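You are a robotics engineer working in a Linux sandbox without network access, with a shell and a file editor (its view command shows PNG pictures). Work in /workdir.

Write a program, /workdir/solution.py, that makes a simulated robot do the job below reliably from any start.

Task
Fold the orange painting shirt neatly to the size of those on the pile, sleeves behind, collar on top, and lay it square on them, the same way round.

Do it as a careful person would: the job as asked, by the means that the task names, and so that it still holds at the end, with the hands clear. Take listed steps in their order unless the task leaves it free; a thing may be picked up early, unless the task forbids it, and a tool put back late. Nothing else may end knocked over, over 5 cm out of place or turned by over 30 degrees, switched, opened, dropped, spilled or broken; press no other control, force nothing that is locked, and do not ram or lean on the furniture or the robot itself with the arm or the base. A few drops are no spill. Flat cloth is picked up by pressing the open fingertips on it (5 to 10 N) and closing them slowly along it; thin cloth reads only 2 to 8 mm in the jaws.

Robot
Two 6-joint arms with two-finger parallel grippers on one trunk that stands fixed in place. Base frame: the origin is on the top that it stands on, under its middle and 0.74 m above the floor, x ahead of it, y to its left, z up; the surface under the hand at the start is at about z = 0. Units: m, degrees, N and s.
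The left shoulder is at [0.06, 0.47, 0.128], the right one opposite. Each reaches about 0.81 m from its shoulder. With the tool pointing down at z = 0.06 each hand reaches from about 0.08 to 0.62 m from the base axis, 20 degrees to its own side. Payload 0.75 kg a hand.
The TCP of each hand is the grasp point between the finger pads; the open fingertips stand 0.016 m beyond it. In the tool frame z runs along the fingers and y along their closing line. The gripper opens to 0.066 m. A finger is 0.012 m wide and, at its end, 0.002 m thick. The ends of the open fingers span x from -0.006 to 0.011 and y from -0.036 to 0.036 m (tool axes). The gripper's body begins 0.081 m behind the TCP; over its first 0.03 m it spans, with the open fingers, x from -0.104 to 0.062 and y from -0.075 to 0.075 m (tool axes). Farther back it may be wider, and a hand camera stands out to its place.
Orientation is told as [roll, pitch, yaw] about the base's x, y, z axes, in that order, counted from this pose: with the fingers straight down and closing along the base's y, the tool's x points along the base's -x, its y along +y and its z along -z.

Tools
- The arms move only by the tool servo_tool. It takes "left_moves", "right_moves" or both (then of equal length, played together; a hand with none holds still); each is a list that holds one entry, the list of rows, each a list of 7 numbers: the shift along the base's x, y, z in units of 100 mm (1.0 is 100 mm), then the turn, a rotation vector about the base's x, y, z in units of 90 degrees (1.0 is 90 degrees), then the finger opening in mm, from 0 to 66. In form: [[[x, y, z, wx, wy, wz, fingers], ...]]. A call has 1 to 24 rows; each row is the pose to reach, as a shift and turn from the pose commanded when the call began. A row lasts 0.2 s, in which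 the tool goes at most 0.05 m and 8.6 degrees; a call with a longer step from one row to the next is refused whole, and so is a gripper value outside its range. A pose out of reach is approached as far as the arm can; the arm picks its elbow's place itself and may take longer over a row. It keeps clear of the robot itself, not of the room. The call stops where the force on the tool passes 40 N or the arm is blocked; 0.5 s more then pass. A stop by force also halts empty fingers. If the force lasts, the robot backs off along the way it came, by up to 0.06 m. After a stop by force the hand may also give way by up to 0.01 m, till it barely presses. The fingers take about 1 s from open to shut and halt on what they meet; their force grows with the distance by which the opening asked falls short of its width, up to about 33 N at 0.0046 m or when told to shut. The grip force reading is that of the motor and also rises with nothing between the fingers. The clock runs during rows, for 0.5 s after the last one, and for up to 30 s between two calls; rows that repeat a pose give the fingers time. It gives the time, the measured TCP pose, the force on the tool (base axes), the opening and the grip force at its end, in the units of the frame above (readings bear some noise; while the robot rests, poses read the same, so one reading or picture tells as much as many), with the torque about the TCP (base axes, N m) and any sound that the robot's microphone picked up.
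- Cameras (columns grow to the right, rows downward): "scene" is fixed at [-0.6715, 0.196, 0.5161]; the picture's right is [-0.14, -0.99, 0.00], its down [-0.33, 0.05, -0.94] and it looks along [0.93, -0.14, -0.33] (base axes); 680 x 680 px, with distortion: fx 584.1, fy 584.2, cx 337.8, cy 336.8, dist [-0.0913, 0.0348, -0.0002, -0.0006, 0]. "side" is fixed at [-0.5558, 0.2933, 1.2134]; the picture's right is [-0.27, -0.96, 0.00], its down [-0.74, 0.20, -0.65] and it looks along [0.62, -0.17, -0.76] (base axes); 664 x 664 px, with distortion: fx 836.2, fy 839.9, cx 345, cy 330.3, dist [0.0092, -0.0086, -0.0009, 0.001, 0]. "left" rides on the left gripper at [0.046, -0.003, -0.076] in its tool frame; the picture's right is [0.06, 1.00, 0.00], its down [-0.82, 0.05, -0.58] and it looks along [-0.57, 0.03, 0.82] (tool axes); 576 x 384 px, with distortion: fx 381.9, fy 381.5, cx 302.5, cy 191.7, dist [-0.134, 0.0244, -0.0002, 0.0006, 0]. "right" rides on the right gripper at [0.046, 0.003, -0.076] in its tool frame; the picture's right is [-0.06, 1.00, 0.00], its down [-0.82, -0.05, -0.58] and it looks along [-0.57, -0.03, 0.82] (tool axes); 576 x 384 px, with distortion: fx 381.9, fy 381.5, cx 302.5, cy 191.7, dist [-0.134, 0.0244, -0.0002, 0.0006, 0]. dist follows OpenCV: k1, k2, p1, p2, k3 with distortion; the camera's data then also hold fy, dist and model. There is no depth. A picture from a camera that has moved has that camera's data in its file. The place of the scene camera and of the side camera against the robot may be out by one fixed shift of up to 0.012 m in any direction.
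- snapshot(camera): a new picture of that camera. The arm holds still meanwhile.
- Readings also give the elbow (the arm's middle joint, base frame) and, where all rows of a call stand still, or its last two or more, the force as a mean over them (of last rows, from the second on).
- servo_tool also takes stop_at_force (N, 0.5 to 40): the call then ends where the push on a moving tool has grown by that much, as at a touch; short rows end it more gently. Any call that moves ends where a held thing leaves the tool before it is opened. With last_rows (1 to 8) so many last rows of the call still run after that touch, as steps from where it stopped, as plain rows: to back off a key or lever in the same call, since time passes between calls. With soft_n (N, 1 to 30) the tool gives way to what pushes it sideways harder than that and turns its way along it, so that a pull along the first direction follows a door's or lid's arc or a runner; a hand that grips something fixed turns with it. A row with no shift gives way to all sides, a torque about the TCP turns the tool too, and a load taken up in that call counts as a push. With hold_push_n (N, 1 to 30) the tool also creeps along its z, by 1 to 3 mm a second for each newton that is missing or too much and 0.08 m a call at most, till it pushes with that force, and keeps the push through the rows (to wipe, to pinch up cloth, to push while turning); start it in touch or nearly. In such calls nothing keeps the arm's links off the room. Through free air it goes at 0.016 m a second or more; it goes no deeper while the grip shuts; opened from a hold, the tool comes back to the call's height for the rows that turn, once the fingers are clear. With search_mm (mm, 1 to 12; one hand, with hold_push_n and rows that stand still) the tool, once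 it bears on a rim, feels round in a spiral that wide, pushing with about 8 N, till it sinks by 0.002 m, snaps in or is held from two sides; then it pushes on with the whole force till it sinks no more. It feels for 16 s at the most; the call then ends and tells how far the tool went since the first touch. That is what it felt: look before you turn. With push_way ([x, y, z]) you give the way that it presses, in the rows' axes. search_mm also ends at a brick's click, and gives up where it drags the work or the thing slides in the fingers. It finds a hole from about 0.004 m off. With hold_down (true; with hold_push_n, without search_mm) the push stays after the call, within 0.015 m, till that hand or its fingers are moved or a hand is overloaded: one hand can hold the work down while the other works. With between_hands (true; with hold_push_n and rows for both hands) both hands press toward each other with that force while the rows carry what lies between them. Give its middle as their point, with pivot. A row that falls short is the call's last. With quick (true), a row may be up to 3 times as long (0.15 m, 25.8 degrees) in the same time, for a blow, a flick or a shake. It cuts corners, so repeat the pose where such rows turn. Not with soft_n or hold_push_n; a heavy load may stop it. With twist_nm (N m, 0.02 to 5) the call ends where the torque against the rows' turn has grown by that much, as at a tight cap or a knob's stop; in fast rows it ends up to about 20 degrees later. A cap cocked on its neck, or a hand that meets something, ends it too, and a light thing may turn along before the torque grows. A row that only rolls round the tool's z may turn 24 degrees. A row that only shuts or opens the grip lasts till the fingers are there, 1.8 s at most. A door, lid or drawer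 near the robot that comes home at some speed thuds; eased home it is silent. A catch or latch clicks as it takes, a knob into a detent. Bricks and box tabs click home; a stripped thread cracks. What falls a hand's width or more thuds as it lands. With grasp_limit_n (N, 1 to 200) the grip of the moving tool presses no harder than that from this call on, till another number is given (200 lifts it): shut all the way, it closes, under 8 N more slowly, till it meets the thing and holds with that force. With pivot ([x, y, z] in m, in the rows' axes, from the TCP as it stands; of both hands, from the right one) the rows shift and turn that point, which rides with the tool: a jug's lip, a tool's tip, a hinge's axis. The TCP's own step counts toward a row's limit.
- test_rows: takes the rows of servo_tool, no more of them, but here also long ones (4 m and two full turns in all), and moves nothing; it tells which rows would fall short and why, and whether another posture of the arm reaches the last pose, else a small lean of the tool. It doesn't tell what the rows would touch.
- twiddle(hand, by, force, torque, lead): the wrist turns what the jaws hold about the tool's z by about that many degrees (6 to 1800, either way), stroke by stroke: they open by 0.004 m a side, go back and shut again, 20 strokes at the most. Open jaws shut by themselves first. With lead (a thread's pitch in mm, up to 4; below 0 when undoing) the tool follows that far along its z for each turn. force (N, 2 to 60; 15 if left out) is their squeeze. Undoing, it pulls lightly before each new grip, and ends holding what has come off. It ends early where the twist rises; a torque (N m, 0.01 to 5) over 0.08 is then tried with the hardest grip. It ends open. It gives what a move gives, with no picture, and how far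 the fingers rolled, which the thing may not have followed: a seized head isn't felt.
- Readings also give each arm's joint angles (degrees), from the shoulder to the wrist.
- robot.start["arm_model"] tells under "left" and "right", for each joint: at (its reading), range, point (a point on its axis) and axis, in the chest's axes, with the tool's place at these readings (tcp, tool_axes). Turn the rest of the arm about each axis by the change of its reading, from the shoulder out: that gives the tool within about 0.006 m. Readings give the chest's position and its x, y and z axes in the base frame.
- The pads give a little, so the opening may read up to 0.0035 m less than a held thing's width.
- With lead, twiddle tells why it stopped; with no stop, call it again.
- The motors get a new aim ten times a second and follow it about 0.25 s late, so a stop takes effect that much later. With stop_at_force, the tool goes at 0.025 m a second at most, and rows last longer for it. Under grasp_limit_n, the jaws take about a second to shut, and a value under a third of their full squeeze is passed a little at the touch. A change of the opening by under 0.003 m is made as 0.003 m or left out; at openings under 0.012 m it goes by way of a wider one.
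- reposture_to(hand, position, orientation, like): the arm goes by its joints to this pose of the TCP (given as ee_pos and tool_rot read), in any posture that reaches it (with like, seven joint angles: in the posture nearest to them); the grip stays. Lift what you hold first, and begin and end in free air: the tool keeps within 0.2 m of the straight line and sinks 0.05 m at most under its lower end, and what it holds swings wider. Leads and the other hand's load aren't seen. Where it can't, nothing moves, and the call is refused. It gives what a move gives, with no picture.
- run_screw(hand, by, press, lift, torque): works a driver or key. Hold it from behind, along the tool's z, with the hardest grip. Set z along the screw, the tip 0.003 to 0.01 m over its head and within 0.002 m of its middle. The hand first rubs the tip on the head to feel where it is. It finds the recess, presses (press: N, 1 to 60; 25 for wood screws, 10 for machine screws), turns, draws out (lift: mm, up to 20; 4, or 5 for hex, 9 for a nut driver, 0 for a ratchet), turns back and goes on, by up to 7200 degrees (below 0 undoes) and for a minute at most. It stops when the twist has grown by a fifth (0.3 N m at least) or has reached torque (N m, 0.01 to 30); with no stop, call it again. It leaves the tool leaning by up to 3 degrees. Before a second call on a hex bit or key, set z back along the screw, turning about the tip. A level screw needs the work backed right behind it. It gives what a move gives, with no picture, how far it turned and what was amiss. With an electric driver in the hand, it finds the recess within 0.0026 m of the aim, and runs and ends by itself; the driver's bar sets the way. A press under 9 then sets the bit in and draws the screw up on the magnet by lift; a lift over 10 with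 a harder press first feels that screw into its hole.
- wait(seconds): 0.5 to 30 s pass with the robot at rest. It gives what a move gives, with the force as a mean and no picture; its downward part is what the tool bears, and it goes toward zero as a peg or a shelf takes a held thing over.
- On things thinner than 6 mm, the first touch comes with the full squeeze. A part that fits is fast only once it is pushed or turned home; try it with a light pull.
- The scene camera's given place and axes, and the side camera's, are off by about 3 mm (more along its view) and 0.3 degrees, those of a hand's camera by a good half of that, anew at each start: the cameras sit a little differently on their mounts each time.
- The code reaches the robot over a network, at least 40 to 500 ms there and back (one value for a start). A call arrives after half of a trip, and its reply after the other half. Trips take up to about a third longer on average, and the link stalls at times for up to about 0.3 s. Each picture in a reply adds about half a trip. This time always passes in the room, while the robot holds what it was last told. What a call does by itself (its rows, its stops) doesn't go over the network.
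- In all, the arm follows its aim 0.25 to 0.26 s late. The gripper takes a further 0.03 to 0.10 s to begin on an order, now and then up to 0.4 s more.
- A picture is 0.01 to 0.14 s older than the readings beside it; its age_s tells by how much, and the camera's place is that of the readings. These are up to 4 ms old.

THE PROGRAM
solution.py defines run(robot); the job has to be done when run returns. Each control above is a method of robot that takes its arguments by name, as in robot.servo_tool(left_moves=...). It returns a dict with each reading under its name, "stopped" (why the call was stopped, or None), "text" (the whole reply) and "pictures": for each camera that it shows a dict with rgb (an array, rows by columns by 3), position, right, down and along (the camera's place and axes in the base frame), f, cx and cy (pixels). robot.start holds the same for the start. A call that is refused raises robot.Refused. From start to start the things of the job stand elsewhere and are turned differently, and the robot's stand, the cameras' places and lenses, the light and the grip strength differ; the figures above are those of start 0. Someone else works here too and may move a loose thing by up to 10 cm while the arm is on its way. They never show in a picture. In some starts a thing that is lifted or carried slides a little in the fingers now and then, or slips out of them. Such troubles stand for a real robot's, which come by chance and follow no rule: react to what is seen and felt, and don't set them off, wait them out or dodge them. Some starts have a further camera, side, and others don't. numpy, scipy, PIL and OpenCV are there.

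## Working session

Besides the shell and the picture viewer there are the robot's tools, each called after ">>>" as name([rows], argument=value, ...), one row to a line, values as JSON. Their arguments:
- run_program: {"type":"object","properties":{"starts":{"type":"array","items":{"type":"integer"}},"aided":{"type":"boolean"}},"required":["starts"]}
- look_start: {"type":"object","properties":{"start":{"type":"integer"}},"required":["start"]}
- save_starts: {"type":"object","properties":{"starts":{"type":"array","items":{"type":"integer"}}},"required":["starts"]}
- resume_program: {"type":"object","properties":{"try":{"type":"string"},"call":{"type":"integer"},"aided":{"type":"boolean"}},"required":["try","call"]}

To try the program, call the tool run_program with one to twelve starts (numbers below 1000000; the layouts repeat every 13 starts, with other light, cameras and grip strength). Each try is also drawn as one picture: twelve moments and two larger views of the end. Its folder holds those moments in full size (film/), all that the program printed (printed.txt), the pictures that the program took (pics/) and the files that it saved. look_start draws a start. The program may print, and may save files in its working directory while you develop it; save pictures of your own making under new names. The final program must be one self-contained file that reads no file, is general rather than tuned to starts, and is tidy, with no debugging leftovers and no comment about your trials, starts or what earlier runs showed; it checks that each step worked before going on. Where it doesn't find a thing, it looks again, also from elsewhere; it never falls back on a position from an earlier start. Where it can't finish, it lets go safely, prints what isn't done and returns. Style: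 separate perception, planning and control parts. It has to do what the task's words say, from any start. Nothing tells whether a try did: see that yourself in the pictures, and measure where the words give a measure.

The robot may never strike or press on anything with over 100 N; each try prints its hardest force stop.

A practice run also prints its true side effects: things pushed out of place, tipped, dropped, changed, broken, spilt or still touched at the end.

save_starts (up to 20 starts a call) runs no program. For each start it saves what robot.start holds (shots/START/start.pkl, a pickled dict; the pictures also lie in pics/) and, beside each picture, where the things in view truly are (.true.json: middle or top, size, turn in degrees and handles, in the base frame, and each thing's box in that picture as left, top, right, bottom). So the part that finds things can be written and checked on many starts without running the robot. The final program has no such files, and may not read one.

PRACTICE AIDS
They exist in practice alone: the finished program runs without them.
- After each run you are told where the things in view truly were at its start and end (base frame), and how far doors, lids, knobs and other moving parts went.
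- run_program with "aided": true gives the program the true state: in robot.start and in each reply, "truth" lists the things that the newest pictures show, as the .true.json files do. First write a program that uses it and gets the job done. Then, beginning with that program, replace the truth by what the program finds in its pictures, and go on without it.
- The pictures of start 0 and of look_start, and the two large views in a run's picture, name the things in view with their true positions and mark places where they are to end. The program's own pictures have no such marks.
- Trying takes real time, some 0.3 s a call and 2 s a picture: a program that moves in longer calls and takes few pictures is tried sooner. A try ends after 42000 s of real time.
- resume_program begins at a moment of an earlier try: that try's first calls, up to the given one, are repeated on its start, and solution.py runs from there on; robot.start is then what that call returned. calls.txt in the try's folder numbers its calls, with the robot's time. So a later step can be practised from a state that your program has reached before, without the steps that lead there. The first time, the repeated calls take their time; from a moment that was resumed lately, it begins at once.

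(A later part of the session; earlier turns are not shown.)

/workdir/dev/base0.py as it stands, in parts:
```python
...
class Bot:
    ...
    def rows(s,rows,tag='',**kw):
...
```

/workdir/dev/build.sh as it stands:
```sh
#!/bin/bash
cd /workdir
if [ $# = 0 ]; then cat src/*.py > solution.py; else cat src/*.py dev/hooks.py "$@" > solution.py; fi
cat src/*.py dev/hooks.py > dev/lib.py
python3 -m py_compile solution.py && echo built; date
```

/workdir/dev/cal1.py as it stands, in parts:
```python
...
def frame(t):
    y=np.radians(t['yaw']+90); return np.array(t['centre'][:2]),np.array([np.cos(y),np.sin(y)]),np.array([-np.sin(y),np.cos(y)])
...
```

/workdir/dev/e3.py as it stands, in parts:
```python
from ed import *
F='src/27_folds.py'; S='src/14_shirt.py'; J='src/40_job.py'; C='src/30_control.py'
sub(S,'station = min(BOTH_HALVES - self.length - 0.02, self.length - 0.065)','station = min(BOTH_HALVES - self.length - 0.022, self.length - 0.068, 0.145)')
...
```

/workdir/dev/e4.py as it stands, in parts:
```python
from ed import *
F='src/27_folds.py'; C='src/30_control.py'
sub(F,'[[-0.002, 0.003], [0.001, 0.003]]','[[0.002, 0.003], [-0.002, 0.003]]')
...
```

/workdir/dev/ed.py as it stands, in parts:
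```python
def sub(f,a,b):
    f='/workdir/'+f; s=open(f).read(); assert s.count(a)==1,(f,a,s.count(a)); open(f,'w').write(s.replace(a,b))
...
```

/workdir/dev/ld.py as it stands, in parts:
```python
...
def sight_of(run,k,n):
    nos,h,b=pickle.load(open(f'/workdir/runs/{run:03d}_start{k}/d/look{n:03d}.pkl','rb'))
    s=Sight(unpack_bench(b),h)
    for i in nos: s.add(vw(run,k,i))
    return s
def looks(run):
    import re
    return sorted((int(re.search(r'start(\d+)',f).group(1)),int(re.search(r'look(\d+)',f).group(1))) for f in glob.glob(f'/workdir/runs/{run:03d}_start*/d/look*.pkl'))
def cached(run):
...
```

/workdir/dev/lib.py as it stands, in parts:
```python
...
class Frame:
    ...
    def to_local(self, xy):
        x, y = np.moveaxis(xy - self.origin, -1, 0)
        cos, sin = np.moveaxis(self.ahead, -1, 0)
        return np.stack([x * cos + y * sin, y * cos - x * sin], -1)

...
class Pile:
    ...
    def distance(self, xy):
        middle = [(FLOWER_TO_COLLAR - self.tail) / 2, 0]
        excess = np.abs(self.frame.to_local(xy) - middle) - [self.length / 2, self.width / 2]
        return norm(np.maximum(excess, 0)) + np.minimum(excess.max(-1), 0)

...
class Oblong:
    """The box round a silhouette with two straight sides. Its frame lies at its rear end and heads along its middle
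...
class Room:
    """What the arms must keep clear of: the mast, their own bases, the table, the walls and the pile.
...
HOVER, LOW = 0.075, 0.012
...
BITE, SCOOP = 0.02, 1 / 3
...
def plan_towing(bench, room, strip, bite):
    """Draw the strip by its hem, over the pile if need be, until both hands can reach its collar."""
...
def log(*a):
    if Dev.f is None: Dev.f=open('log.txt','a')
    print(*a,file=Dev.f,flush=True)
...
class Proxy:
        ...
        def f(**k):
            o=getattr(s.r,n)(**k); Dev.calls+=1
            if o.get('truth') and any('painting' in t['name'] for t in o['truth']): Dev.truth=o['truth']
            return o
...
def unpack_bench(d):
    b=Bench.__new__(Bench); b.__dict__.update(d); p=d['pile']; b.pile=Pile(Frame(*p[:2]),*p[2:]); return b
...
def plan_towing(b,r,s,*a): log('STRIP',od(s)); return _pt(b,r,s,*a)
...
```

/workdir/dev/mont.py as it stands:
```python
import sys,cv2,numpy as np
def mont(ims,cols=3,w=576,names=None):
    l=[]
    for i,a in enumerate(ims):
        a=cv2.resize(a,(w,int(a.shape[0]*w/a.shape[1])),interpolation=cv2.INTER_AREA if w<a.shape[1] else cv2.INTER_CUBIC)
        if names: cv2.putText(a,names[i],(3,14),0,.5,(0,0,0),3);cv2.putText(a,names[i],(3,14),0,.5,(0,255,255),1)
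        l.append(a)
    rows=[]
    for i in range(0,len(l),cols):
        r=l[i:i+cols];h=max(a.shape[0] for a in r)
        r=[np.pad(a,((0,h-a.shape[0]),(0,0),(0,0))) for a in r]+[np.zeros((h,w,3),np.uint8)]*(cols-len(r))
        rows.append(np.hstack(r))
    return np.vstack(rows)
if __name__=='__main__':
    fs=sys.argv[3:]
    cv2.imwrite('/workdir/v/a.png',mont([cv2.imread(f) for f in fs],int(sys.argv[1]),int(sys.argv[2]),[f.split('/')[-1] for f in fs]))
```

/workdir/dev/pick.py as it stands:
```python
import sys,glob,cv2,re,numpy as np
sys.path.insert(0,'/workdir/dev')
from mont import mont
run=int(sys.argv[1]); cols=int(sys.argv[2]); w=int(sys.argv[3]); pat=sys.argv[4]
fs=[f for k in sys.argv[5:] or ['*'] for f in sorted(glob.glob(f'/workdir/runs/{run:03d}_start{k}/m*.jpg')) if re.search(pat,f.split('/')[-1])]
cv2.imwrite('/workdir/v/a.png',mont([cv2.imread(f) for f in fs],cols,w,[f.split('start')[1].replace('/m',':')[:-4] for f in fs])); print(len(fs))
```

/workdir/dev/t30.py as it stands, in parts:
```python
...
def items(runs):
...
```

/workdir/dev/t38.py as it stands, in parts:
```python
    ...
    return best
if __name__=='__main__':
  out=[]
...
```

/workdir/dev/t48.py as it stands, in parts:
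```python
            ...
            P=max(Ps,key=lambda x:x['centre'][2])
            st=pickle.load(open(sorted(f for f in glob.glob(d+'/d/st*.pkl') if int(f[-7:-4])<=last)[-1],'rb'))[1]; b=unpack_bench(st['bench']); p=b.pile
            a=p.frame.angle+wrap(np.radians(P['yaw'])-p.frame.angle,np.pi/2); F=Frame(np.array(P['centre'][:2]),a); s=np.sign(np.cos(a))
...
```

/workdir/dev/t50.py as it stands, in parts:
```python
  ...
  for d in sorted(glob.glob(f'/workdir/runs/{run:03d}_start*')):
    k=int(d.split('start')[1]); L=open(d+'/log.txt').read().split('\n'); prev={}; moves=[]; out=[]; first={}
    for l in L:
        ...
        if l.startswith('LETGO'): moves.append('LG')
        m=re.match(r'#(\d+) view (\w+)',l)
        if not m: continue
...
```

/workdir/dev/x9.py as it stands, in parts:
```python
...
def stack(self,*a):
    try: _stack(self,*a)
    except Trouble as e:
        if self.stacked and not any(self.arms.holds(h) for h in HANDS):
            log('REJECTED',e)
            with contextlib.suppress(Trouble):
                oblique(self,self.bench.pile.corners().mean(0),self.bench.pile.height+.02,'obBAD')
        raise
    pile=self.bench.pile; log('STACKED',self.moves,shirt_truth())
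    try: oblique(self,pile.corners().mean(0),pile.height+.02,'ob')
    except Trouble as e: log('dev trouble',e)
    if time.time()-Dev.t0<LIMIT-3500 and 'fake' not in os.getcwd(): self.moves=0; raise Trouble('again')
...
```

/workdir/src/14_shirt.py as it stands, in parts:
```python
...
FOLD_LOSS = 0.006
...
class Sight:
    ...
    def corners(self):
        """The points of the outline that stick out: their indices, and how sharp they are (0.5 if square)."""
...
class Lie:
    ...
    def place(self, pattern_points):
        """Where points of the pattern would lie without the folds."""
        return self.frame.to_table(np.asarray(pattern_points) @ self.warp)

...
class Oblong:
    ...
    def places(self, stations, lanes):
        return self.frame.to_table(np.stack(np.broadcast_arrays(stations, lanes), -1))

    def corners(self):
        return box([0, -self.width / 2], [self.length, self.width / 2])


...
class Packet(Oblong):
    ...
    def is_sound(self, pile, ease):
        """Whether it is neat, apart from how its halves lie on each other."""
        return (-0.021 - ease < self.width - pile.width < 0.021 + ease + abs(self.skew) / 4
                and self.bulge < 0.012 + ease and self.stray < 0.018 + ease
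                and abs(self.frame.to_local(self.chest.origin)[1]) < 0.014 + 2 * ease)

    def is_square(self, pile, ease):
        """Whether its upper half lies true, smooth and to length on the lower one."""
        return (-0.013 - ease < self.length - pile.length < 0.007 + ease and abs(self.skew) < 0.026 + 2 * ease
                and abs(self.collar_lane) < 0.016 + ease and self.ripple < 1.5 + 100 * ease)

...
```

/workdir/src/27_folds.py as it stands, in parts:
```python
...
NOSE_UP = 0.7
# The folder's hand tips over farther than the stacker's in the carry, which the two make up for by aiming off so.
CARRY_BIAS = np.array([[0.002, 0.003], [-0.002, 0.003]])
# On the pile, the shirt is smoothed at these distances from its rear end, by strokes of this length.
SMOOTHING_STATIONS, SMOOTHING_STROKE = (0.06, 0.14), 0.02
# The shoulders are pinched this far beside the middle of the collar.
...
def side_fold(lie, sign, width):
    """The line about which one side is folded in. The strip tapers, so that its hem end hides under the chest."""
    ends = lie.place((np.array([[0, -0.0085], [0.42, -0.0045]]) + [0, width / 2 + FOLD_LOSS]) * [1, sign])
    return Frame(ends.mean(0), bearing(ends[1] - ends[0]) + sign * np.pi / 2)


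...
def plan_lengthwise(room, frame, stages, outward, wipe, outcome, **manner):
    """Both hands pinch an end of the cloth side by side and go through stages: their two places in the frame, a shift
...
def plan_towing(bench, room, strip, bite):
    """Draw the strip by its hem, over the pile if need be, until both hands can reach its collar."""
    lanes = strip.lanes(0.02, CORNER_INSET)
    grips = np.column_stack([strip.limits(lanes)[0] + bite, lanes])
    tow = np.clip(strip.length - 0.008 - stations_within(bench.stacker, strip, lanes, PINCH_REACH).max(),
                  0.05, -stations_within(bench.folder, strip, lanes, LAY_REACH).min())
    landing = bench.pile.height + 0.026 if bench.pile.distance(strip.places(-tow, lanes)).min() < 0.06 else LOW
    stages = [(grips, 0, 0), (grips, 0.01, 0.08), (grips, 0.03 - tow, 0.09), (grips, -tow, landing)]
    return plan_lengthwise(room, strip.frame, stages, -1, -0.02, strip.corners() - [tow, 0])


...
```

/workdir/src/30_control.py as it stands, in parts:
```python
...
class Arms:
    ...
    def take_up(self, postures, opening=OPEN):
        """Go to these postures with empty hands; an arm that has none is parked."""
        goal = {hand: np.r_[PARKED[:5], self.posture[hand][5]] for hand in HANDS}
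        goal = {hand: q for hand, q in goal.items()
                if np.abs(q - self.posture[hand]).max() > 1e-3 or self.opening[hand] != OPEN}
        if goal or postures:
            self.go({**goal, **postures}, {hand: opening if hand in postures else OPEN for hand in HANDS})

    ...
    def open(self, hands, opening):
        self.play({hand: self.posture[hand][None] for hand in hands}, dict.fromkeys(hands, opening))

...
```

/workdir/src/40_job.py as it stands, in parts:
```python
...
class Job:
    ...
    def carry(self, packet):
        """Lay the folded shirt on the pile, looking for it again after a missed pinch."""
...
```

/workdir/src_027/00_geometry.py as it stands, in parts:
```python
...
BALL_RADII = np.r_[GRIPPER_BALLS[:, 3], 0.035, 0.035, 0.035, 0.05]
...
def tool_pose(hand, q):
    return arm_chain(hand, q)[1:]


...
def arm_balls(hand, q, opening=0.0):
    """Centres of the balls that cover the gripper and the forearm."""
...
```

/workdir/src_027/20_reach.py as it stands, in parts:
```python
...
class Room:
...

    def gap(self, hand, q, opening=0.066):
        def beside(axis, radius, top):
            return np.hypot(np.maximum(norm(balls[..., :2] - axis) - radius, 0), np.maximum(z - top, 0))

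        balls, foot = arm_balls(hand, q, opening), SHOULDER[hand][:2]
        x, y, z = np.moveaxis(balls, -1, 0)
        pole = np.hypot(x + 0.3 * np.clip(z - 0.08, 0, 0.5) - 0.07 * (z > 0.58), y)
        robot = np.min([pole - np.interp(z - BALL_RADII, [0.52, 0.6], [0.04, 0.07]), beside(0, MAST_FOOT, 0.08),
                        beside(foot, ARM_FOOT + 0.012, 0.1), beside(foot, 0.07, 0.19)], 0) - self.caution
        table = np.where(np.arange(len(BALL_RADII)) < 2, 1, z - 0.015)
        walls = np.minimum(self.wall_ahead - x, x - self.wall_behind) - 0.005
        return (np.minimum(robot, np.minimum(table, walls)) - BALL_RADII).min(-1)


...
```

```bash
cd /workdir; sed -n 1,40p src/00_geometry.py; cd dev; cat > t51.py <<'E'
from ld import *
import re
def pile_gap(pile,hand,q):
    b=arm_balls(hand,q,.02); return (np.hypot(np.maximum(pile.distance(b[...,:2]),0),np.maximum(b[...,2]-.042,0))-BALL_RADII)[...,2:]
def tows(runs):
  for run in runs:
   for d in sorted(glob.glob(f'/workdir/runs/{run:03d}_start*')):
    k=int(d.split('start')[1]); L=open(d+'/log.txt').read().split('\n'); last=None
    for l in L:
        m=re.match(r'#(\d+) view',l)
        if m: last=int(m.group(1))
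        m=re.match(r'STRIP \[.*?\] (\S+)',l)
        if m:
            n=max(int(f[-7:-4]) for f in glob.glob(d+'/d/look*.pkl') if int(f[-7:-4])<=last); s=sight_of(run,k,n)
            st=pickle.load(open(sorted(f for f in glob.glob(d+'/d/st*.pkl') if int(f[-7:-4])<=last)[-1],'rb'))[1]; b=unpack_bench(st['bench'])
            yield run,k,last,b,Room(*b.walls,b.pile),Oblong(s,np.radians(float(m.group(1))))
if __name__=='__main__':
  for run,k,n,b,room,strip in tows([27,28]):
    try: mv=plan_towing(b,room,strip,BITE)
    except Trouble as e: print(run,k,n,e); continue
    o=''
    for h in (b.folder,b.stacker):
        g=pile_gap(b.pile,h,mv.tracks[h]); r,i=np.unravel_index(g.argmin(),g.shape); z=tool_pose(h,mv.tracks[h][r])[1]
        o+=f' | {g.min()*1e3:.0f} row {r-mv.release} ball {i+2} lean {np.degrees(np.arccos(-z[2,2])):.0f} tipz {mv.rows[r,list(mv.tracks).index(h),2]*1e3:.0f}'
    print(run,k,k%13,n,'hemgap',(b.pile.distance(mv.starts)*1e3).round(),o)
E
./py t51.py
```

```text
"""Spread out a crumpled T-shirt, fold it like those on the pile and lay it on them."""
import contextlib
import copy
import itertools

import cv2
import numpy as np
from scipy import ndimage
from scipy.optimize import least_squares
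from scipy.spatial import cKDTree
from scipy.spatial.transform import Rotation

# ======================================================================================
# Geometry: the arms and the cameras (metres and radians, base frame)
# ======================================================================================

HANDS = ("left", "right")
OTHER = {"left": "right", "right": "left"}
SIDE = {"left": 1.0, "right": -1.0}
SHOULDER = {hand: np.array([0.06, 0.47 * SIDE[hand], 0.1279]) for hand in HANDS}
UPPER_ARM, FOREARM, TOOL_LENGTH = 0.30594, 0.3, 0.1998
ELBOW_CRANK = np.radians(11.31)
# The wrist is kept bent one way, so that no path crosses its singular, straight posture.
JOINT_MIN = np.radians([-60, -98, 22, -160, 12, -167])
JOINT_MAX = np.radians([150, 67, 168, 160, 121, 167])
TOOL_DOWN = np.diag([-1.0, 1.0, -1.0])
FINGERTIP = 0.016
MAST_FOOT, ARM_FOOT = 0.052, 0.108
# Fingertips on the table keep this far from the axes of the mast and of their own arm's foot.
MAST_BERTH, NEAREST_REACH = 0.095, 0.168
# Balls (x, y, z, radius in the tool frame) that cover the gripper; the first two go with the fingers.
GRIPPER_BALLS = np.array([
    [0, 0.003, -0.026, 0.028], [0, -0.003, -0.026, 0.028], [0, 0.05, -0.097, 0.028], [0, -0.05, -0.097, 0.028],
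    [-0.078, 0, -0.11, 0.038], [0.044, 0, -0.088, 0.022], [0, 0, -0.14, 0.042], [0, 0, -0.2, 0.042]])
BALL_RADII = np.r_[GRIPPER_BALLS[:, 3], 0.035, 0.035, 0.035, 0.05]
OPEN_HAND_RADII = np.r_[0.047, 0.047, BALL_RADII[2:]]
UP = np.array([0.0, 0.0, 1.0])


class Trouble(Exception):
27 100 9 125 hemgap [87. 86.]  | 61 row 1 ball 3 lean 57 tipz 64 | 52 row -9 ball 3 lean 13 tipz 4
27 100 9 340 hemgap [100.  92.]  | 63 row 1 ball 3 lean 57 tipz 64 | 60 row -9 ball 3 lean 11 tipz 4
27 101 10 220 hemgap [ 82. 109.]  | 17 row 1 ball 3 lean 61 tipz 69 | 70 row -10 ball 3 lean 11 tipz 4
27 101 10 396 hemgap [97. 93.]  | 14 row 1 ball 3 lean 61 tipz 69 | 82 row -9 ball 5 lean 11 tipz 4
27 104 0 159 hemgap [62. 53.]  | 10 row 1 ball 3 lean 61 tipz 65 | 53 row -11 ball 3 lean 6 tipz 4
27 104 0 319 hemgap [59. 60.]  | 10 row 1 ball 3 lean 61 tipz 65 | 53 row -11 ball 3 lean 11 tipz 4
27 104 0 444 hemgap [70. 66.]  | 10 row 1 ball 3 lean 61 tipz 65 | 51 row -11 ball 3 lean 8 tipz 4
27 107 3 129 hemgap [ 94. 158.]  | 99 row 1 ball 5 lean 54 tipz 64 | 45 row -9 ball 4 lean 12 tipz 4
27 107 3 379 hemgap [ 94. 142.]  | 79 row 1 ball 3 lean 62 tipz 64 | 43 row -9 ball 4 lean 16 tipz 4
27 108 4 129 hemgap [101.  81.]  | 28 row 1 ball 3 lean 59 tipz 65 | 65 row -9 ball 3 lean 11 tipz 4
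27 108 4 332 hemgap [104.  63.]  | 13 row 1 ball 3 lean 61 tipz 65 | 69 row -9 ball 3 lean 13 tipz 4
27 200 5 124 hemgap [ 94. 175.]  | 14 row 1 ball 2 lean 59 tipz 66 | 116 row 0 ball 5 lean 19 tipz 63
27 200 5 270 hemgap [ 84. 159.]  | 18 row 1 ball 2 lean 58 tipz 66 | 114 row 0 ball 5 lean 18 tipz 63
27 201 6 133 hemgap [ 90. 110.]  | 17 row 1 ball 2 lean 57 tipz 64 | 62 row -10 ball 2 lean 12 tipz 4
27 201 6 352 hemgap [ 98. 102.]  | 21 row 1 ball 2 lean 55 tipz 64 | 54 row -10 ball 2 lean 17 tipz 4
27 206 11 163 hemgap [ 84. 115.]  | 11 row 1 ball 2 lean 59 tipz 63 | 94 row -11 ball 5 lean 11 tipz 4
27 206 11 393 hemgap [ 80. 110.]  | 8 row 1 ball 2 lean 61 tipz 63 | 93 row -11 ball 5 lean 13 tipz 4
27 207 12 122 hemgap [112. 194.]  | 6 row 1 ball 2 lean 63 tipz 65 | 147 row 0 ball 5 lean 20 tipz 62
27 210 2 195 hemgap [97. 83.]  | 15 row 1 ball 2 lean 58 tipz 66 | 53 row -9 ball 2 lean 12 tipz 4
27 98 7 113 hemgap [90. 94.]  | 20 row 1 ball 3 lean 55 tipz 64 | 72 row -10 ball 3 lean 11 tipz 4
27 98 7 430 hemgap [80. 74.]  | 8 row 1 ball 3 lean 61 tipz 64 | 62 row -9 ball 3 lean 13 tipz 4
27 99 8 129 hemgap [102. 131.]  | 37 row 1 ball 3 lean 59 tipz 65 | 54 row -10 ball 3 lean 11 tipz 4
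27 99 8 414 hemgap [100. 127.]  | 65 row 1 ball 3 lean 59 tipz 65 | 53 row -9 ball 3 lean 12 tipz 4
28 202 7 129 hemgap [53. 72.]  | 12 row 1 ball 3 lean 59 tipz 64 | 52 row -10 ball 3 lean 11 tipz 4
28 202 7 310 hemgap [69. 76.]  | 13 row 1 ball 3 lean 59 tipz 64 | 56 row -10 ball 3 lean 11 tipz 4
28 203 8 143 hemgap [100. 124.]  | 24 row 1 ball 3 lean 61 tipz 65 | 53 row -10 ball 3 lean 11 tipz 4
28 203 8 333 hemgap [ 99. 122.]  | 27 row 1 ball 3 lean 61 tipz 65 | 51 row -10 ball 3 lean 15 tipz 4
28 204 9 191 hemgap [101.  91.]  | 62 row 1 ball 3 lean 59 tipz 65 | 60 row -9 ball 3 lean 11 tipz 4
28 205 10 142 hemgap [ 91. 122.]  | 18 row 1 ball 3 lean 59 tipz 65 | 70 row -11 ball 3 lean 18 tipz 4
28 205 10 370 hemgap [ 80. 104.]  | 11 row 1 ball 3 lean 61 tipz 65 | 66 row -10 ball 3 lean 19 tipz 4
28 208 0 131 hemgap [65. 60.]  | 8 row 1 ball 3 lean 62 tipz 65 | 52 row -10 ball 3 lean 6 tipz 4
28 208 0 275 hemgap [94. 66.]  | 4 row 1 ball 3 lean 65 tipz 65 | 60 row -10 ball 3 lean 7 tipz 4
28 209 1 193 hemgap [118.  98.]  | 19 row 1 ball 3 lean 58 tipz 66 | 78 row -9 ball 3 lean 12 tipz 4
28 209 1 372 hemgap [105.  82.]  | 15 row 1 ball 3 lean 59 tipz 66 | 68 row -8 ball 3 lean 14 tipz 4
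28 211 3 141 hemgap [ 90. 141.]  | 73 row 1 ball 3 lean 61 tipz 65 | 47 row -9 ball 3 lean 14 tipz 4
28 211 3 286 hemgap [ 77. 131.]  | 73 row 1 ball 3 lean 60 tipz 65 | 46 row -9 ball 3 lean 12 tipz 4
28 212 4 207 hemgap [112.  67.]  | 12 row 1 ball 3 lean 61 tipz 65 | 74 row -9 ball 3 lean 12 tipz 4
28 212 4 388 hemgap [98. 84.]  | 35 row 1 ball 3 lean 61 tipz 65 | 58 row -9 ball 3 lean 15 tipz 4
28 212 4 396 hemgap [104.  84.]  | 38 row 1 ball 3 lean 59 tipz 65 | 63 row -9 ball 3 lean 14 tipz 4
28 213 5 227 hemgap [146. 232.]  | 34 row 1 ball 2 lean 52 tipz 65 | 122 row 0 ball 5 lean 12 tipz 62
28 213 5 363 hemgap [ 91. 171.]  | 10 row 1 ball 2 lean 60 tipz 65 | 113 row 0 ball 5 lean 18 tipz 62
28 214 6 157 hemgap [108. 138.]  | 29 row 1 ball 2 lean 52 tipz 64 | 83 row -10 ball 2 lean 12 tipz 4
28 214 6 301 hemgap [ 86. 112.]  | 10 row 1 ball 2 lean 60 tipz 64 | 65 row -10 ball 2 lean 13 tipz 4
28 219 11 205 hemgap [ 97. 110.]  | 22 row 1 ball 2 lean 56 tipz 67 | 97 row -10 ball 2 lean 17 tipz 4
28 220 12 177 hemgap [137. 217.]  | -6 row 1 ball 4 lean 55 tipz 15 | 146 row 0 ball 5 lean 14 tipz 12
```

```bash
cd /workdir/dev; ./py pick.py 028 6 330 'packet|_BAD' ; grep -h -c PACKET ../runs/028*/log.txt | tr '\n' ' '
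```

```text
26
2 3 1 3 2 2 2 2 2 4 2 1 
```

View /workdir/v/a.png

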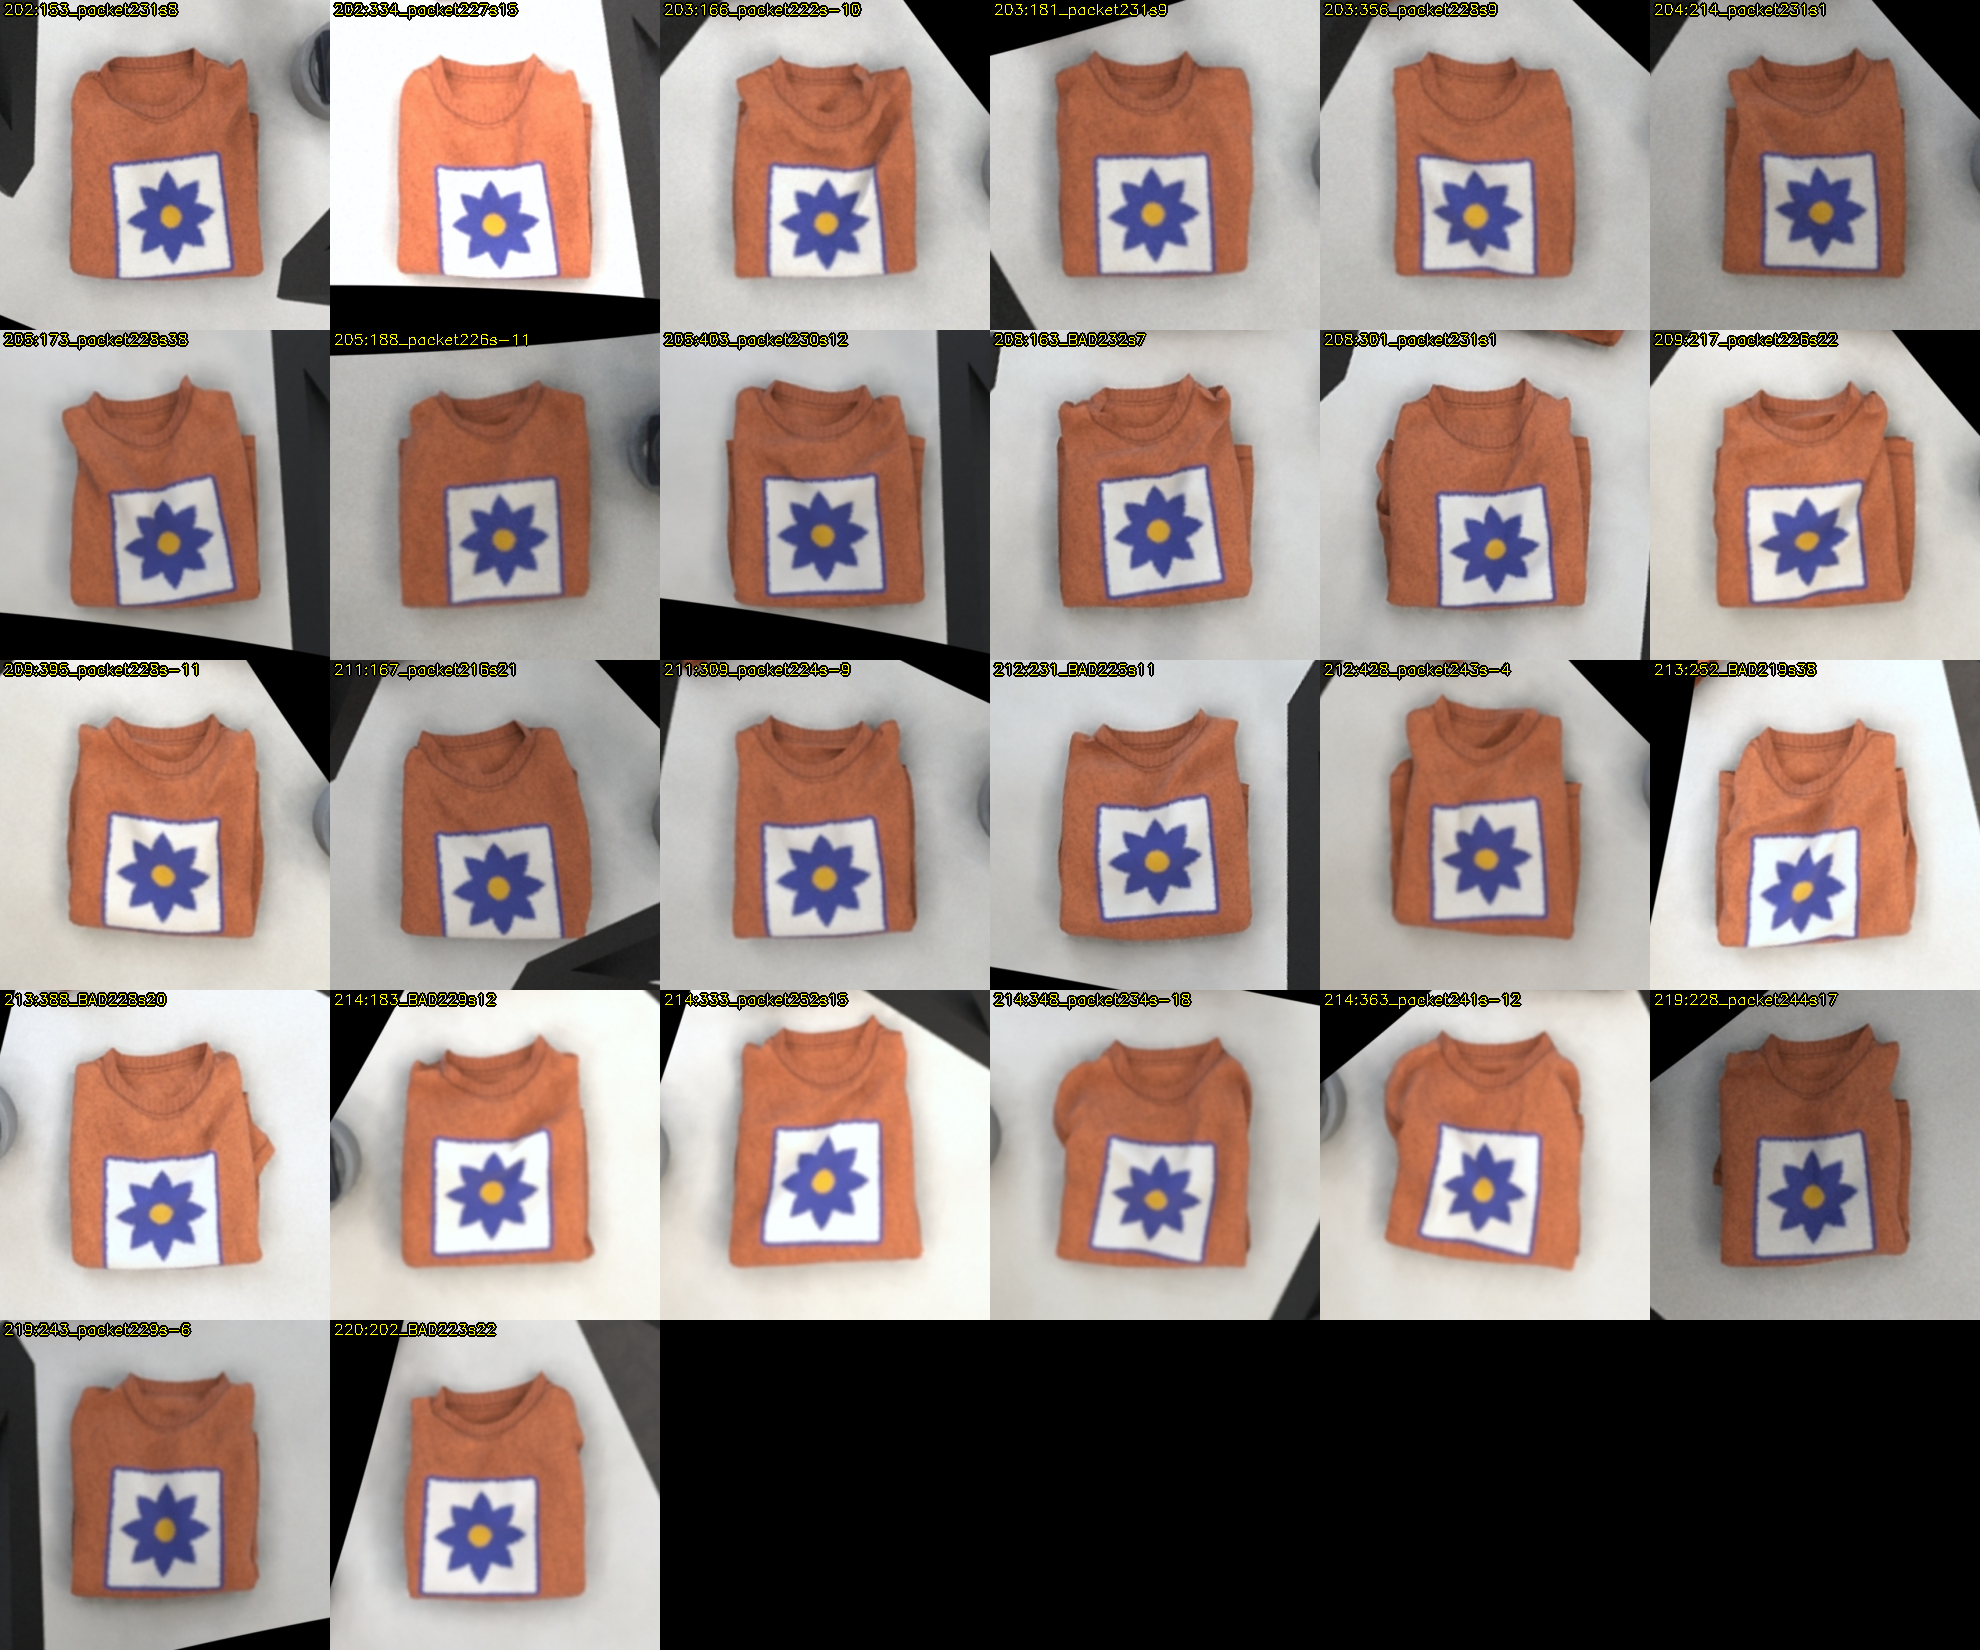

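```bash
cd /workdir; cat runs/028_start213/printed.txt | tail -3; ls runs/028_start213/film; cd dev; ./py mont.py 4 480 $(ls ../runs/028_start213/film/* | tail -1) $(ls ../runs/028_start213/m*.jpg | tail -1) $(ls ../runs/028_start219/film/* | tail -1) $(ls ../runs/028_start219/m*.jpg | tail -1)
```

```text
dev time limit
00_0s.png
01_25s.png
02_67s.png
03_101s.png
04_137s.png
05_197s.png
06_250s.png
07_361s.png
08_450s.png
09_559s.png
10_768s.png
11_837s.png
```

View /workdir/v/a.png

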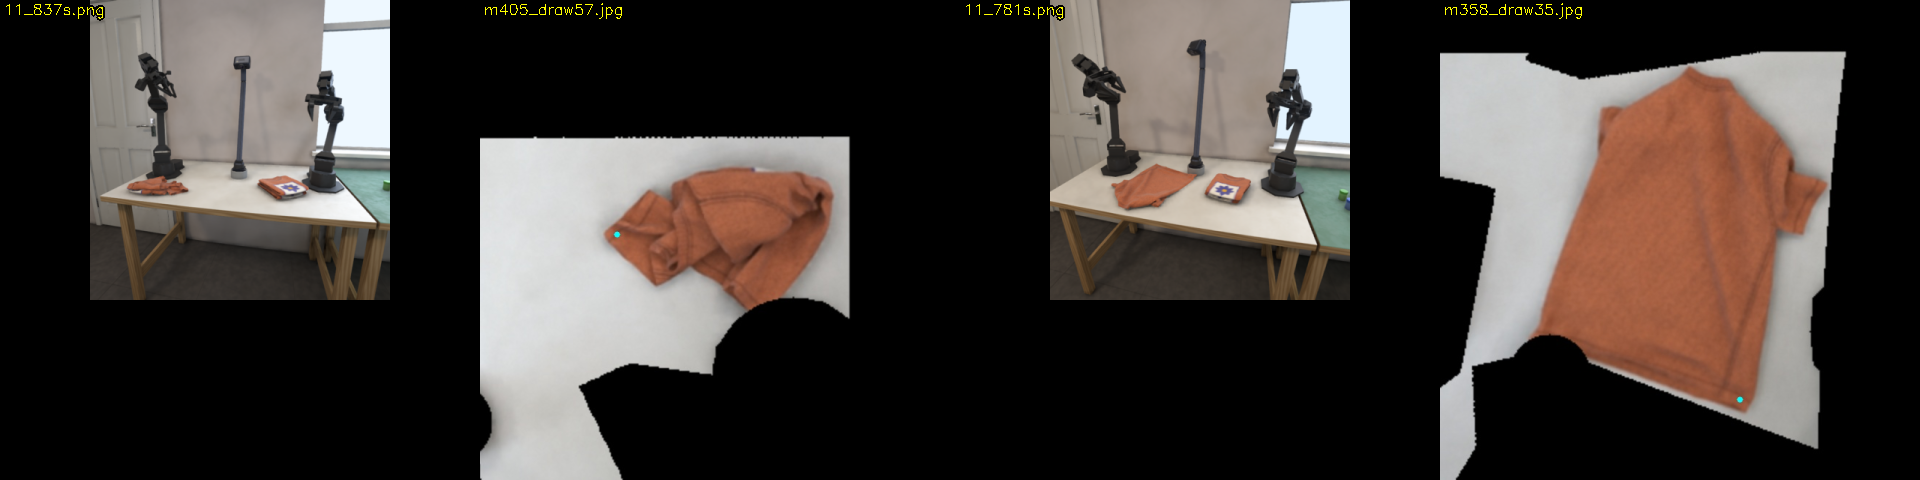

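```bash
cd /workdir; cp -r src src_028; cat dev/ed.py; cd dev; cat > e6.py <<'E'
from ed import *
sub('src/20_reach.py','''    def gap(self, hand, q, opening=0.066):
''','''    def gap_to_pile(self, tracks):
        """How near the grippers' bodies and the forearms come to the pile on these tracks."""
        balls = np.concatenate([arm_balls(hand, q) for hand, q in tracks.items()])[:, 2:]
        apart = np.maximum([self.pile.distance(balls[..., :2]), balls[..., 2] - self.pile.height], 0)
        return (np.hypot(*apart) - BALL_RADII[2:]).min()

    def gap(self, hand, q, opening=0.066):
''')
sub('src/27_folds.py','''    landing = bench.pile.height + 0.026 if bench.pile.distance(strip.places(-tow, lanes)).min() < 0.06 else LOW
    stages = [(grips, 0, 0), (grips, 0.01, 0.08), (grips, 0.03 - tow, 0.09), (grips, -tow, landing)]
    return plan_lengthwise(room, strip.frame, stages, -1, -0.02, strip.corners() - [tow, 0])
''','''
    def plan(landing):
        stages = [(grips, 0, 0), (grips, 0.01, 0.08), (grips, 0.03 - tow, 0.09), (grips, -tow, landing)]
        return plan_lengthwise(room, strip.frame, stages, -1, -0.02, strip.corners() - [tow, 0])

    lowest = bench.pile.height + 0.026 if bench.pile.distance(strip.places(-tow, lanes)).min() < 0.06 else LOW
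    move = plan(lowest)
    lack = 0.03 - room.gap_to_pile(move.tracks)
    return plan(lowest + lack) if lack > 0 else move
''')
sub('src/27_folds.py','''"""Draw the strip by its hem, over the pile if need be, until both hands can reach its collar."""''','''"""Draw the strip by its hem, over the pile if need be, until both hands can reach its collar. It is let go
    high enough for the leaning grippers to stay off the pile."""''')
sub('src/27_folds.py','''# The folder's hand tips over farther than the stacker's in the carry, which the two make up for by aiming off so.
CARRY_BIAS = np.array([[0.002, 0.003], [-0.002, 0.003]])''','''# The folder's hand tips over farther than the stacker's, which the two make up for by aiming off so in the carry.
CARRY_BIAS = np.array([[0.003, -0.003], [-0.003, -0.003]])''')
sub('src/27_folds.py','(0.06, 0.14), 0.02','(0.06, 0.14), 0.024')
sub('src/27_folds.py','''    """The line about which one side is folded in. The strip tapers, so that its hem end hides under the chest."""
    ends = lie.place((np.array([[0, -0.0085], [0.42, -0.0045]]) + [0, width / 2 + FOLD_LOSS]) * [1, sign])
''','''    """The line about which one side is folded in. The strip tapers, so that its hem end hides under the chest, and
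    allows for the collar being drawn away from the robot by the side that is folded last."""
    ends = lie.place((np.array([[0, -0.0085], [0.42, -0.0045]]) + [0, width / 2 + FOLD_LOSS]) * [1, sign])
    ends[1, 0] += 0.003
''')
sub('src/14_shirt.py','''                and self.bulge < 0.012 + ease and self.stray < 0.018 + ease
                and abs(self.frame.to_local(self.chest.origin)[1]) < 0.014 + 2 * ease)''','''                and self.bulge < 0.012 + ease and self.stray < 0.03
                and abs(self.frame.to_local(self.chest.origin)[1]) < 0.017 + 2 * ease)''')
sub('src/14_shirt.py','''                and abs(self.collar_lane) < 0.016 + ease and self.ripple < 1.5 + 100 * ease)''','''                and abs(self.collar_lane) < 0.016 + ease and self.stray < 0.018 + ease
                and self.ripple < 1.5 + 100 * ease)''')
sub('src/40_job.py','''            break
    with contextlib.suppress(Trouble):
        job.arms.take_up({})''','''            break
        print(f"Starting over after {job.moves} moves, as {fault}.")
    with contextlib.suppress(Trouble):
        job.arms.take_up({})''')
E
./py e6.py; ./build.sh x9.py 2>&1 | tail -2; ./build.sh dev/x9.py; sed -i 's/for run,k,n,b,room,strip in tows(\[27,28\])/for run,k,n,b,room,strip in tows([28])/' t51.py; ./py t51.py
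```

```text
def sub(f,a,b):
    f='/workdir/'+f; s=open(f).read(); assert s.count(a)==1,(f,a,s.count(a)); open(f,'w').write(s.replace(a,b))
def between(f,a,b,new):
    f='/workdir/'+f; s=open(f).read(); i=s.index(a); j=s.index(b,i+1) if b else len(s); open(f,'w').write(s[:i]+new+s[j:])
built
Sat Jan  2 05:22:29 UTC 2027
built
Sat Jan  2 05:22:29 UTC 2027
28 202 7 129 hemgap [53. 72.]  | 22 row 1 ball 3 lean 60 tipz 75 | 52 row -9 ball 3 lean 11 tipz 4
28 202 7 310 hemgap [69. 76.]  | 22 row 1 ball 3 lean 59 tipz 74 | 56 row -9 ball 3 lean 11 tipz 4
28 203 8 143 hemgap [100. 124.]  | 25 row 1 ball 3 lean 61 tipz 66 | 53 row -9 ball 3 lean 11 tipz 4
28 203 8 333 hemgap [ 99. 122.]  | 27 row 1 ball 3 lean 61 tipz 65 | 51 row -10 ball 3 lean 15 tipz 4
28 204 9 191 hemgap [101.  91.]  | 62 row 1 ball 3 lean 59 tipz 65 | 60 row -9 ball 3 lean 11 tipz 4
28 205 10 142 hemgap [ 91. 122.]  | 23 row 1 ball 3 lean 59 tipz 71 | 70 row -10 ball 3 lean 18 tipz 4
28 205 10 370 hemgap [ 80. 104.]  | 22 row 1 ball 3 lean 62 tipz 77 | 66 row -9 ball 3 lean 19 tipz 4
28 208 0 131 hemgap [65. 60.]  | 23 row 1 ball 3 lean 62 tipz 81 | 52 row -10 ball 3 lean 6 tipz 4
28 208 0 275 hemgap [94. 66.]  | 20 row 1 ball 3 lean 67 tipz 85 | 60 row -10 ball 3 lean 7 tipz 4
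28 209 1 193 hemgap [118.  98.]  | 24 row 1 ball 3 lean 58 tipz 72 | 78 row -9 ball 3 lean 12 tipz 4
28 209 1 372 hemgap [105.  82.]  | 24 row 1 ball 3 lean 59 tipz 75 | 68 row -8 ball 3 lean 14 tipz 4
28 211 3 141 hemgap [ 90. 141.]  | 73 row 1 ball 3 lean 61 tipz 65 | 47 row -9 ball 3 lean 14 tipz 4
28 211 3 286 hemgap [ 77. 131.]  | 73 row 1 ball 3 lean 60 tipz 65 | 46 row -9 ball 3 lean 12 tipz 4
28 212 4 207 hemgap [112.  67.]  | 22 row 1 ball 3 lean 62 tipz 78 | 74 row -9 ball 3 lean 12 tipz 4
28 212 4 388 hemgap [98. 84.]  | 35 row 1 ball 3 lean 61 tipz 65 | 58 row -9 ball 3 lean 15 tipz 4
28 212 4 396 hemgap [104.  84.]  | 38 row 1 ball 3 lean 59 tipz 65 | 63 row -9 ball 3 lean 14 tipz 4
28 213 5 227 hemgap [146. 232.]  | 34 row 1 ball 2 lean 52 tipz 65 | 122 row 0 ball 5 lean 12 tipz 62
28 213 5 363 hemgap [ 91. 171.]  | 23 row 1 ball 2 lean 61 tipz 78 | 126 row 0 ball 5 lean 18 tipz 75
28 214 6 157 hemgap [108. 138.]  | 29 row 1 ball 2 lean 52 tipz 64 | 83 row -10 ball 2 lean 12 tipz 4
28 214 6 301 hemgap [ 86. 112.]  | 22 row 1 ball 2 lean 61 tipz 76 | 65 row -9 ball 2 lean 13 tipz 4
28 219 11 205 hemgap [ 97. 110.]  | 26 row 1 ball 2 lean 56 tipz 72 | 97 row -10 ball 2 lean 17 tipz 4
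28 220 12 177 hemgap [137. 217.]  | 20 row 1 ball 4 lean 57 tipz 44 | 148 row -10 ball 11 lean 13 tipz 12
```

```bash
cd /workdir/dev; cat > e6.py <<'E'
from ed import *
sub('src/27_folds.py','np.array([[0.003, -0.003], [-0.003, -0.003]])','np.array([[0.0025, -0.005], [-0.0025, -0.005]])')
E
./py e6.py; ./build.sh dev/x9.py; cat fakeall.sh; time ON=1 ./fakeall.sh 2>&1 | cut -c1-200 | tail -30
```

```text
built
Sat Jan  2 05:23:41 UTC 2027
#!/bin/bash
export OMP_NUM_THREADS=1 OPENBLAS_NUM_THREADS=1
cd /workdir; echo ${@:-0 1 2 3 4 5 6 7 8 9 10 11 12} | xargs -n1 -P2 python3 dev/fake.py 2>&1 | tail -40 | tr '\n' ';' | sed 's/; /\n /g'; echo
Still running in the background as job /tmp/bash_jobs.1000/decf20d7f0b8 (pid 9898).
```

```bash
cd /workdir; cat src/10_seeing.py; sed -n 40,95p src/00_geometry.py
```

```text
# ======================================================================================
# Perception: colours, the map of the table and the calibration of the arms
# ======================================================================================

CELL = 0.002
MAP_ORIGIN = np.array([-0.26, -0.66])
MAP_SHAPE = (490, 660)
MAP_XY = MAP_ORIGIN + CELL * np.stack(np.indices(MAP_SHAPE), -1)


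def to_cells(xy):
    return (np.asarray(xy)[..., :2] - MAP_ORIGIN) / CELL


def read_map(layer, xy):
    cells = to_cells(xy)
    return ndimage.map_coordinates(layer, cells.reshape(-1, 2).T, order=1, mode="nearest").reshape(cells.shape[:-1])


def polygon_mask(polygon):
    mask = np.zeros(MAP_SHAPE, np.uint8)
    cv2.fillPoly(mask, [np.rint(to_cells(polygon)[:, ::-1] * 8).astype(np.int32)], 1, shift=3)
    return mask > 0


def depth_inside(mask):
    """How far each cell lies inside the mask; below zero outside it."""
    inside = cv2.distanceTransform(mask.astype(np.uint8), cv2.DIST_L2, 5)
    outside = cv2.distanceTransform((~mask).astype(np.uint8), cv2.DIST_L2, 5)
    return CELL * np.where(mask, inside - 0.5, 0.5 - outside)


def disc(radius):
    return cv2.getStructuringElement(cv2.MORPH_ELLIPSE, (2 * radius + 1, 2 * radius + 1))


def morph(mask, operation, radius):
    return cv2.morphologyEx(mask.astype(np.uint8), operation, disc(radius)) > 0


def blobs(mask, least):
    """The connected parts of a mask that have at least so many cells, the largest first."""
    _, labels, stats, _ = cv2.connectedComponentsWithStats(mask.astype(np.uint8))
    sizes = stats[1:, cv2.CC_STAT_AREA]
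    return [labels == i + 1 for i in np.argsort(-sizes) if sizes[i] >= least]


def outline(mask):
    contours, _ = cv2.findContours(mask.astype(np.uint8), cv2.RETR_EXTERNAL, cv2.CHAIN_APPROX_NONE)
    return MAP_ORIGIN + CELL * max(contours, key=len)[:, 0, ::-1]


def hull(points):
    """The convex hull, counter-clockwise."""
    return cv2.convexHull(np.float32(points))[:, 0].astype(float)


def box(low, high):
    return np.array([[low[0], low[1]], [high[0], low[1]], [high[0], high[1]], [low[0], high[1]]])


def lattice(low, high, step):
    return np.stack(np.meshgrid(*[np.arange(a, b + step / 2, step) for a, b in zip(low, high)], indexing="ij"), -1)


def around(polygon, step):
    """Points all round a polygon, at most step apart."""
    return np.concatenate([np.linspace(a, b, int(np.ceil(norm(b - a) / step)), endpoint=False)
                           for a, b in zip(polygon, np.roll(polygon, -1, 0))])


class WhiteBalance:
    """Takes a camera's colour cast out of its pictures, going by the white table."""

    def __init__(self):
        self.casts = []

    def apply(self, view):
        colours = view.sample(at_height(lattice([0.1, -0.5], [0.38, 0.5], 0.01), 0)).reshape(-1, 3).astype(float)
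        colours = colours[colours.min(1) > 20]
        if len(colours) > 300:
            colours = colours[colours[:, 1] >= np.percentile(colours[:, 1], 60)]
            self.casts.append(np.median(colours / colours[:, 1:2], 0))
        if self.casts:
            view.rgb = np.clip(view.rgb / np.median(self.casts, 0), 0, 255).astype(np.uint8)


def is_orange(rgb):
    hue, saturation, value = cv2.split(cv2.cvtColor(rgb, cv2.COLOR_RGB2HSV))
    return ((hue < 14) | (hue > 176)) & (saturation > 80) & (value > 42)


def is_blue(rgb):
    red, green, blue = cv2.split(rgb.astype(np.float32))
    return (blue > 1.36 * green + 6) & (blue > 1.15 * red) & (blue > 70)


def clear_of_fingers(view):
    """Where the picture is not covered by the open fingers of its own hand (255), with a rim of zeros."""
    mask = np.zeros(view.rgb.shape[:2], np.uint8)
    mask[3:-3, 3:-3] = 255
    for finger in ([(0, 124), (184, 85), (190, 130), (92, 384), (0, 384)],
                   [(576, 145), (428, 100), (417, 144), (494, 384), (576, 384)]):
        corners = np.array(finger)
        if view.hand == "right":
            corners[:, 0] = 606 - corners[:, 0]
            corners[corners[:, 0] == 30] += (-30, 9)
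        cv2.fillPoly(mask, [corners.astype(np.int32)], 0)
    return mask


def find_flower(view, height, near=None):
    """The middle of the largest whole flower print on the plane at that height, or None."""
    rgb = view.sample(at_height(MAP_XY, height))
    for petals in blobs(is_blue(rgb), 300):
        heart = ndimage.binary_fill_holes(petals) & ~petals
        warmth = np.clip(rgb[..., 0].astype(float) - rgb[..., 2], 0, None)[heart]
        if petals.sum() > 3500 or (warmth > 40).sum() < 12:
            continue
        middle = np.average(MAP_XY[heart], axis=0, weights=warmth)
        if norm(middle - MAP_XY[petals].mean(0)) < 0.012 and (near is None or norm(middle - near) < 0.16):
            return middle
    return None


def print_marks(views, flower):
    """Three marks on the pile's print, and their pixels in each hand view that shows it."""
    half, step = 85, 0.001
    offsets = step * (np.stack(np.indices((2 * half + 1, 2 * half + 1))[::-1], -1) - half)
    patches = []
    for view in views:
        middle = find_flower(view, flower[2], flower[:2])
        if middle is not None:
            points = at_height(middle + offsets, flower[2])
            shade = cv2.GaussianBlur(np.log(view.sample(points)[..., 1].astype(np.float32) + 5), (0, 0), 1.5)
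            clear = (view.sample(points, clear_of_fingers(view)) == 255).astype(np.uint8)
            patches.append((unit(view.position - flower)[2] + clear[30:-30, 30:-30].mean(), view, middle, shade, clear))
    marks = np.array([[0, 0], [45, 0], [0, 45]])
    sightings = []
    if patches:
        template = max(patches, key=lambda patch: patch[0])[3][half - 44:half + 45, half - 44:half + 45].copy()
    for _, view, middle, shade, clear in patches:
        warp = np.float32([[1, 0, half - 44], [0, 1, half - 44]])
        try:
            match, warp = cv2.findTransformECC(template, shade, warp, cv2.MOTION_AFFINE, (3, 60, 1e-5), clear, 3)
        except cv2.error:
            continue
        if match > 0.9:
            found = (marks + 44) @ warp[:, :2].T + warp[:, 2] - half
            sightings.append((view, view.project(at_height(middle + step * found, flower[2]))))
    return at_height(step * marks, 0), sightings


def fit_joint_errors(views, flower):
    """The errors of the joint readings that make all views of the pile's print agree.

    Gives the errors by hand, the print's place, and the views that agree with it.
    """
    spread = np.radians([1.0, 0.8, 0.6, 2.5, 2.0, 3.0, 0.15, 0.15, 0.15])
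    values = np.zeros(27)

    def errors_of(values):
        return {"left": values[:9] * spread, "right": values[9:18] * spread}

    def misses(values):
        errors, shifts = errors_of(values), values[18:].reshape(3, 3)
        points = flower + 0.05 * shifts[0] + marks + 0.004 * shifts * [[0], [1], [1]]
        for view, _ in sightings:
            view.correct(errors[view.hand])
        return np.array([view.project(points) - pixels for view, pixels in sightings])

    def residuals(values):
        miss = misses(values)
        return np.r_[miss[:, 0].ravel() / 0.6, (miss[:, 1:] - miss[:, :1]).ravel() / 0.5, values]

    for _ in range(2):
        marks, sightings = print_marks(views, flower)
        if len(sightings) < 4:
            return errors_of(values), flower, []
        values[18:] = 0
        values = least_squares(residuals, values, max_nfev=6).x
        values = least_squares(residuals, values, loss="cauchy", f_scale=3, max_nfev=25).x
        agreeing = [view for (view, _), miss in zip(sightings, misses(values)) if norm(miss[0]) < 2.5]
        flower = flower + 0.05 * values[18:21]
        for view in views:
            view.correct(errors_of(values)[view.hand])
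    return errors_of(values), flower, agreeing


class Trouble(Exception):
    """A step could not be done."""


def norm(v):
    return np.linalg.norm(v, axis=-1)


def unit(v):
    return v / np.maximum(norm(v), 1e-9)[..., None]


def heading(angle):
    return np.stack([np.cos(angle), np.sin(angle)], -1)


def bearing(v):
    return np.arctan2(v[..., 1], v[..., 0])


def across(v):
    """The plane vector turned a quarter to the left."""
    return np.stack([-v[..., 1], v[..., 0]], -1)


def wrap(angle, period=2 * np.pi):
    return (angle + period / 2) % period - period / 2


def at_height(xy, z):
    x, y, z = np.broadcast_arrays(np.asarray(xy)[..., 0], np.asarray(xy)[..., 1], z)
    return np.stack([x, y, z], -1).astype(float)


class Frame:
    """A place and a heading on the table, or an array of such."""

    def __init__(self, origin, angle):
        self.origin, self.angle = np.asarray(origin, float), np.asarray(angle, float)
        self.ahead = heading(self.angle)

    def turned(self, local):
        local = np.asarray(local, float)
        return local[..., :1] * self.ahead + local[..., 1:] * across(self.ahead)

    def to_table(self, local):
        return self.origin + self.turned(local)

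    def to_local(self, xy):
        x, y = np.moveaxis(xy - self.origin, -1, 0)
        cos, sin = np.moveaxis(self.ahead, -1, 0)
        return np.stack([x * cos + y * sin, y * cos - x * sin], -1)

    def beyond(self, xy):
        """How far points lie ahead of the line that runs across the heading."""
        return self.to_local(xy)[..., 0]
```

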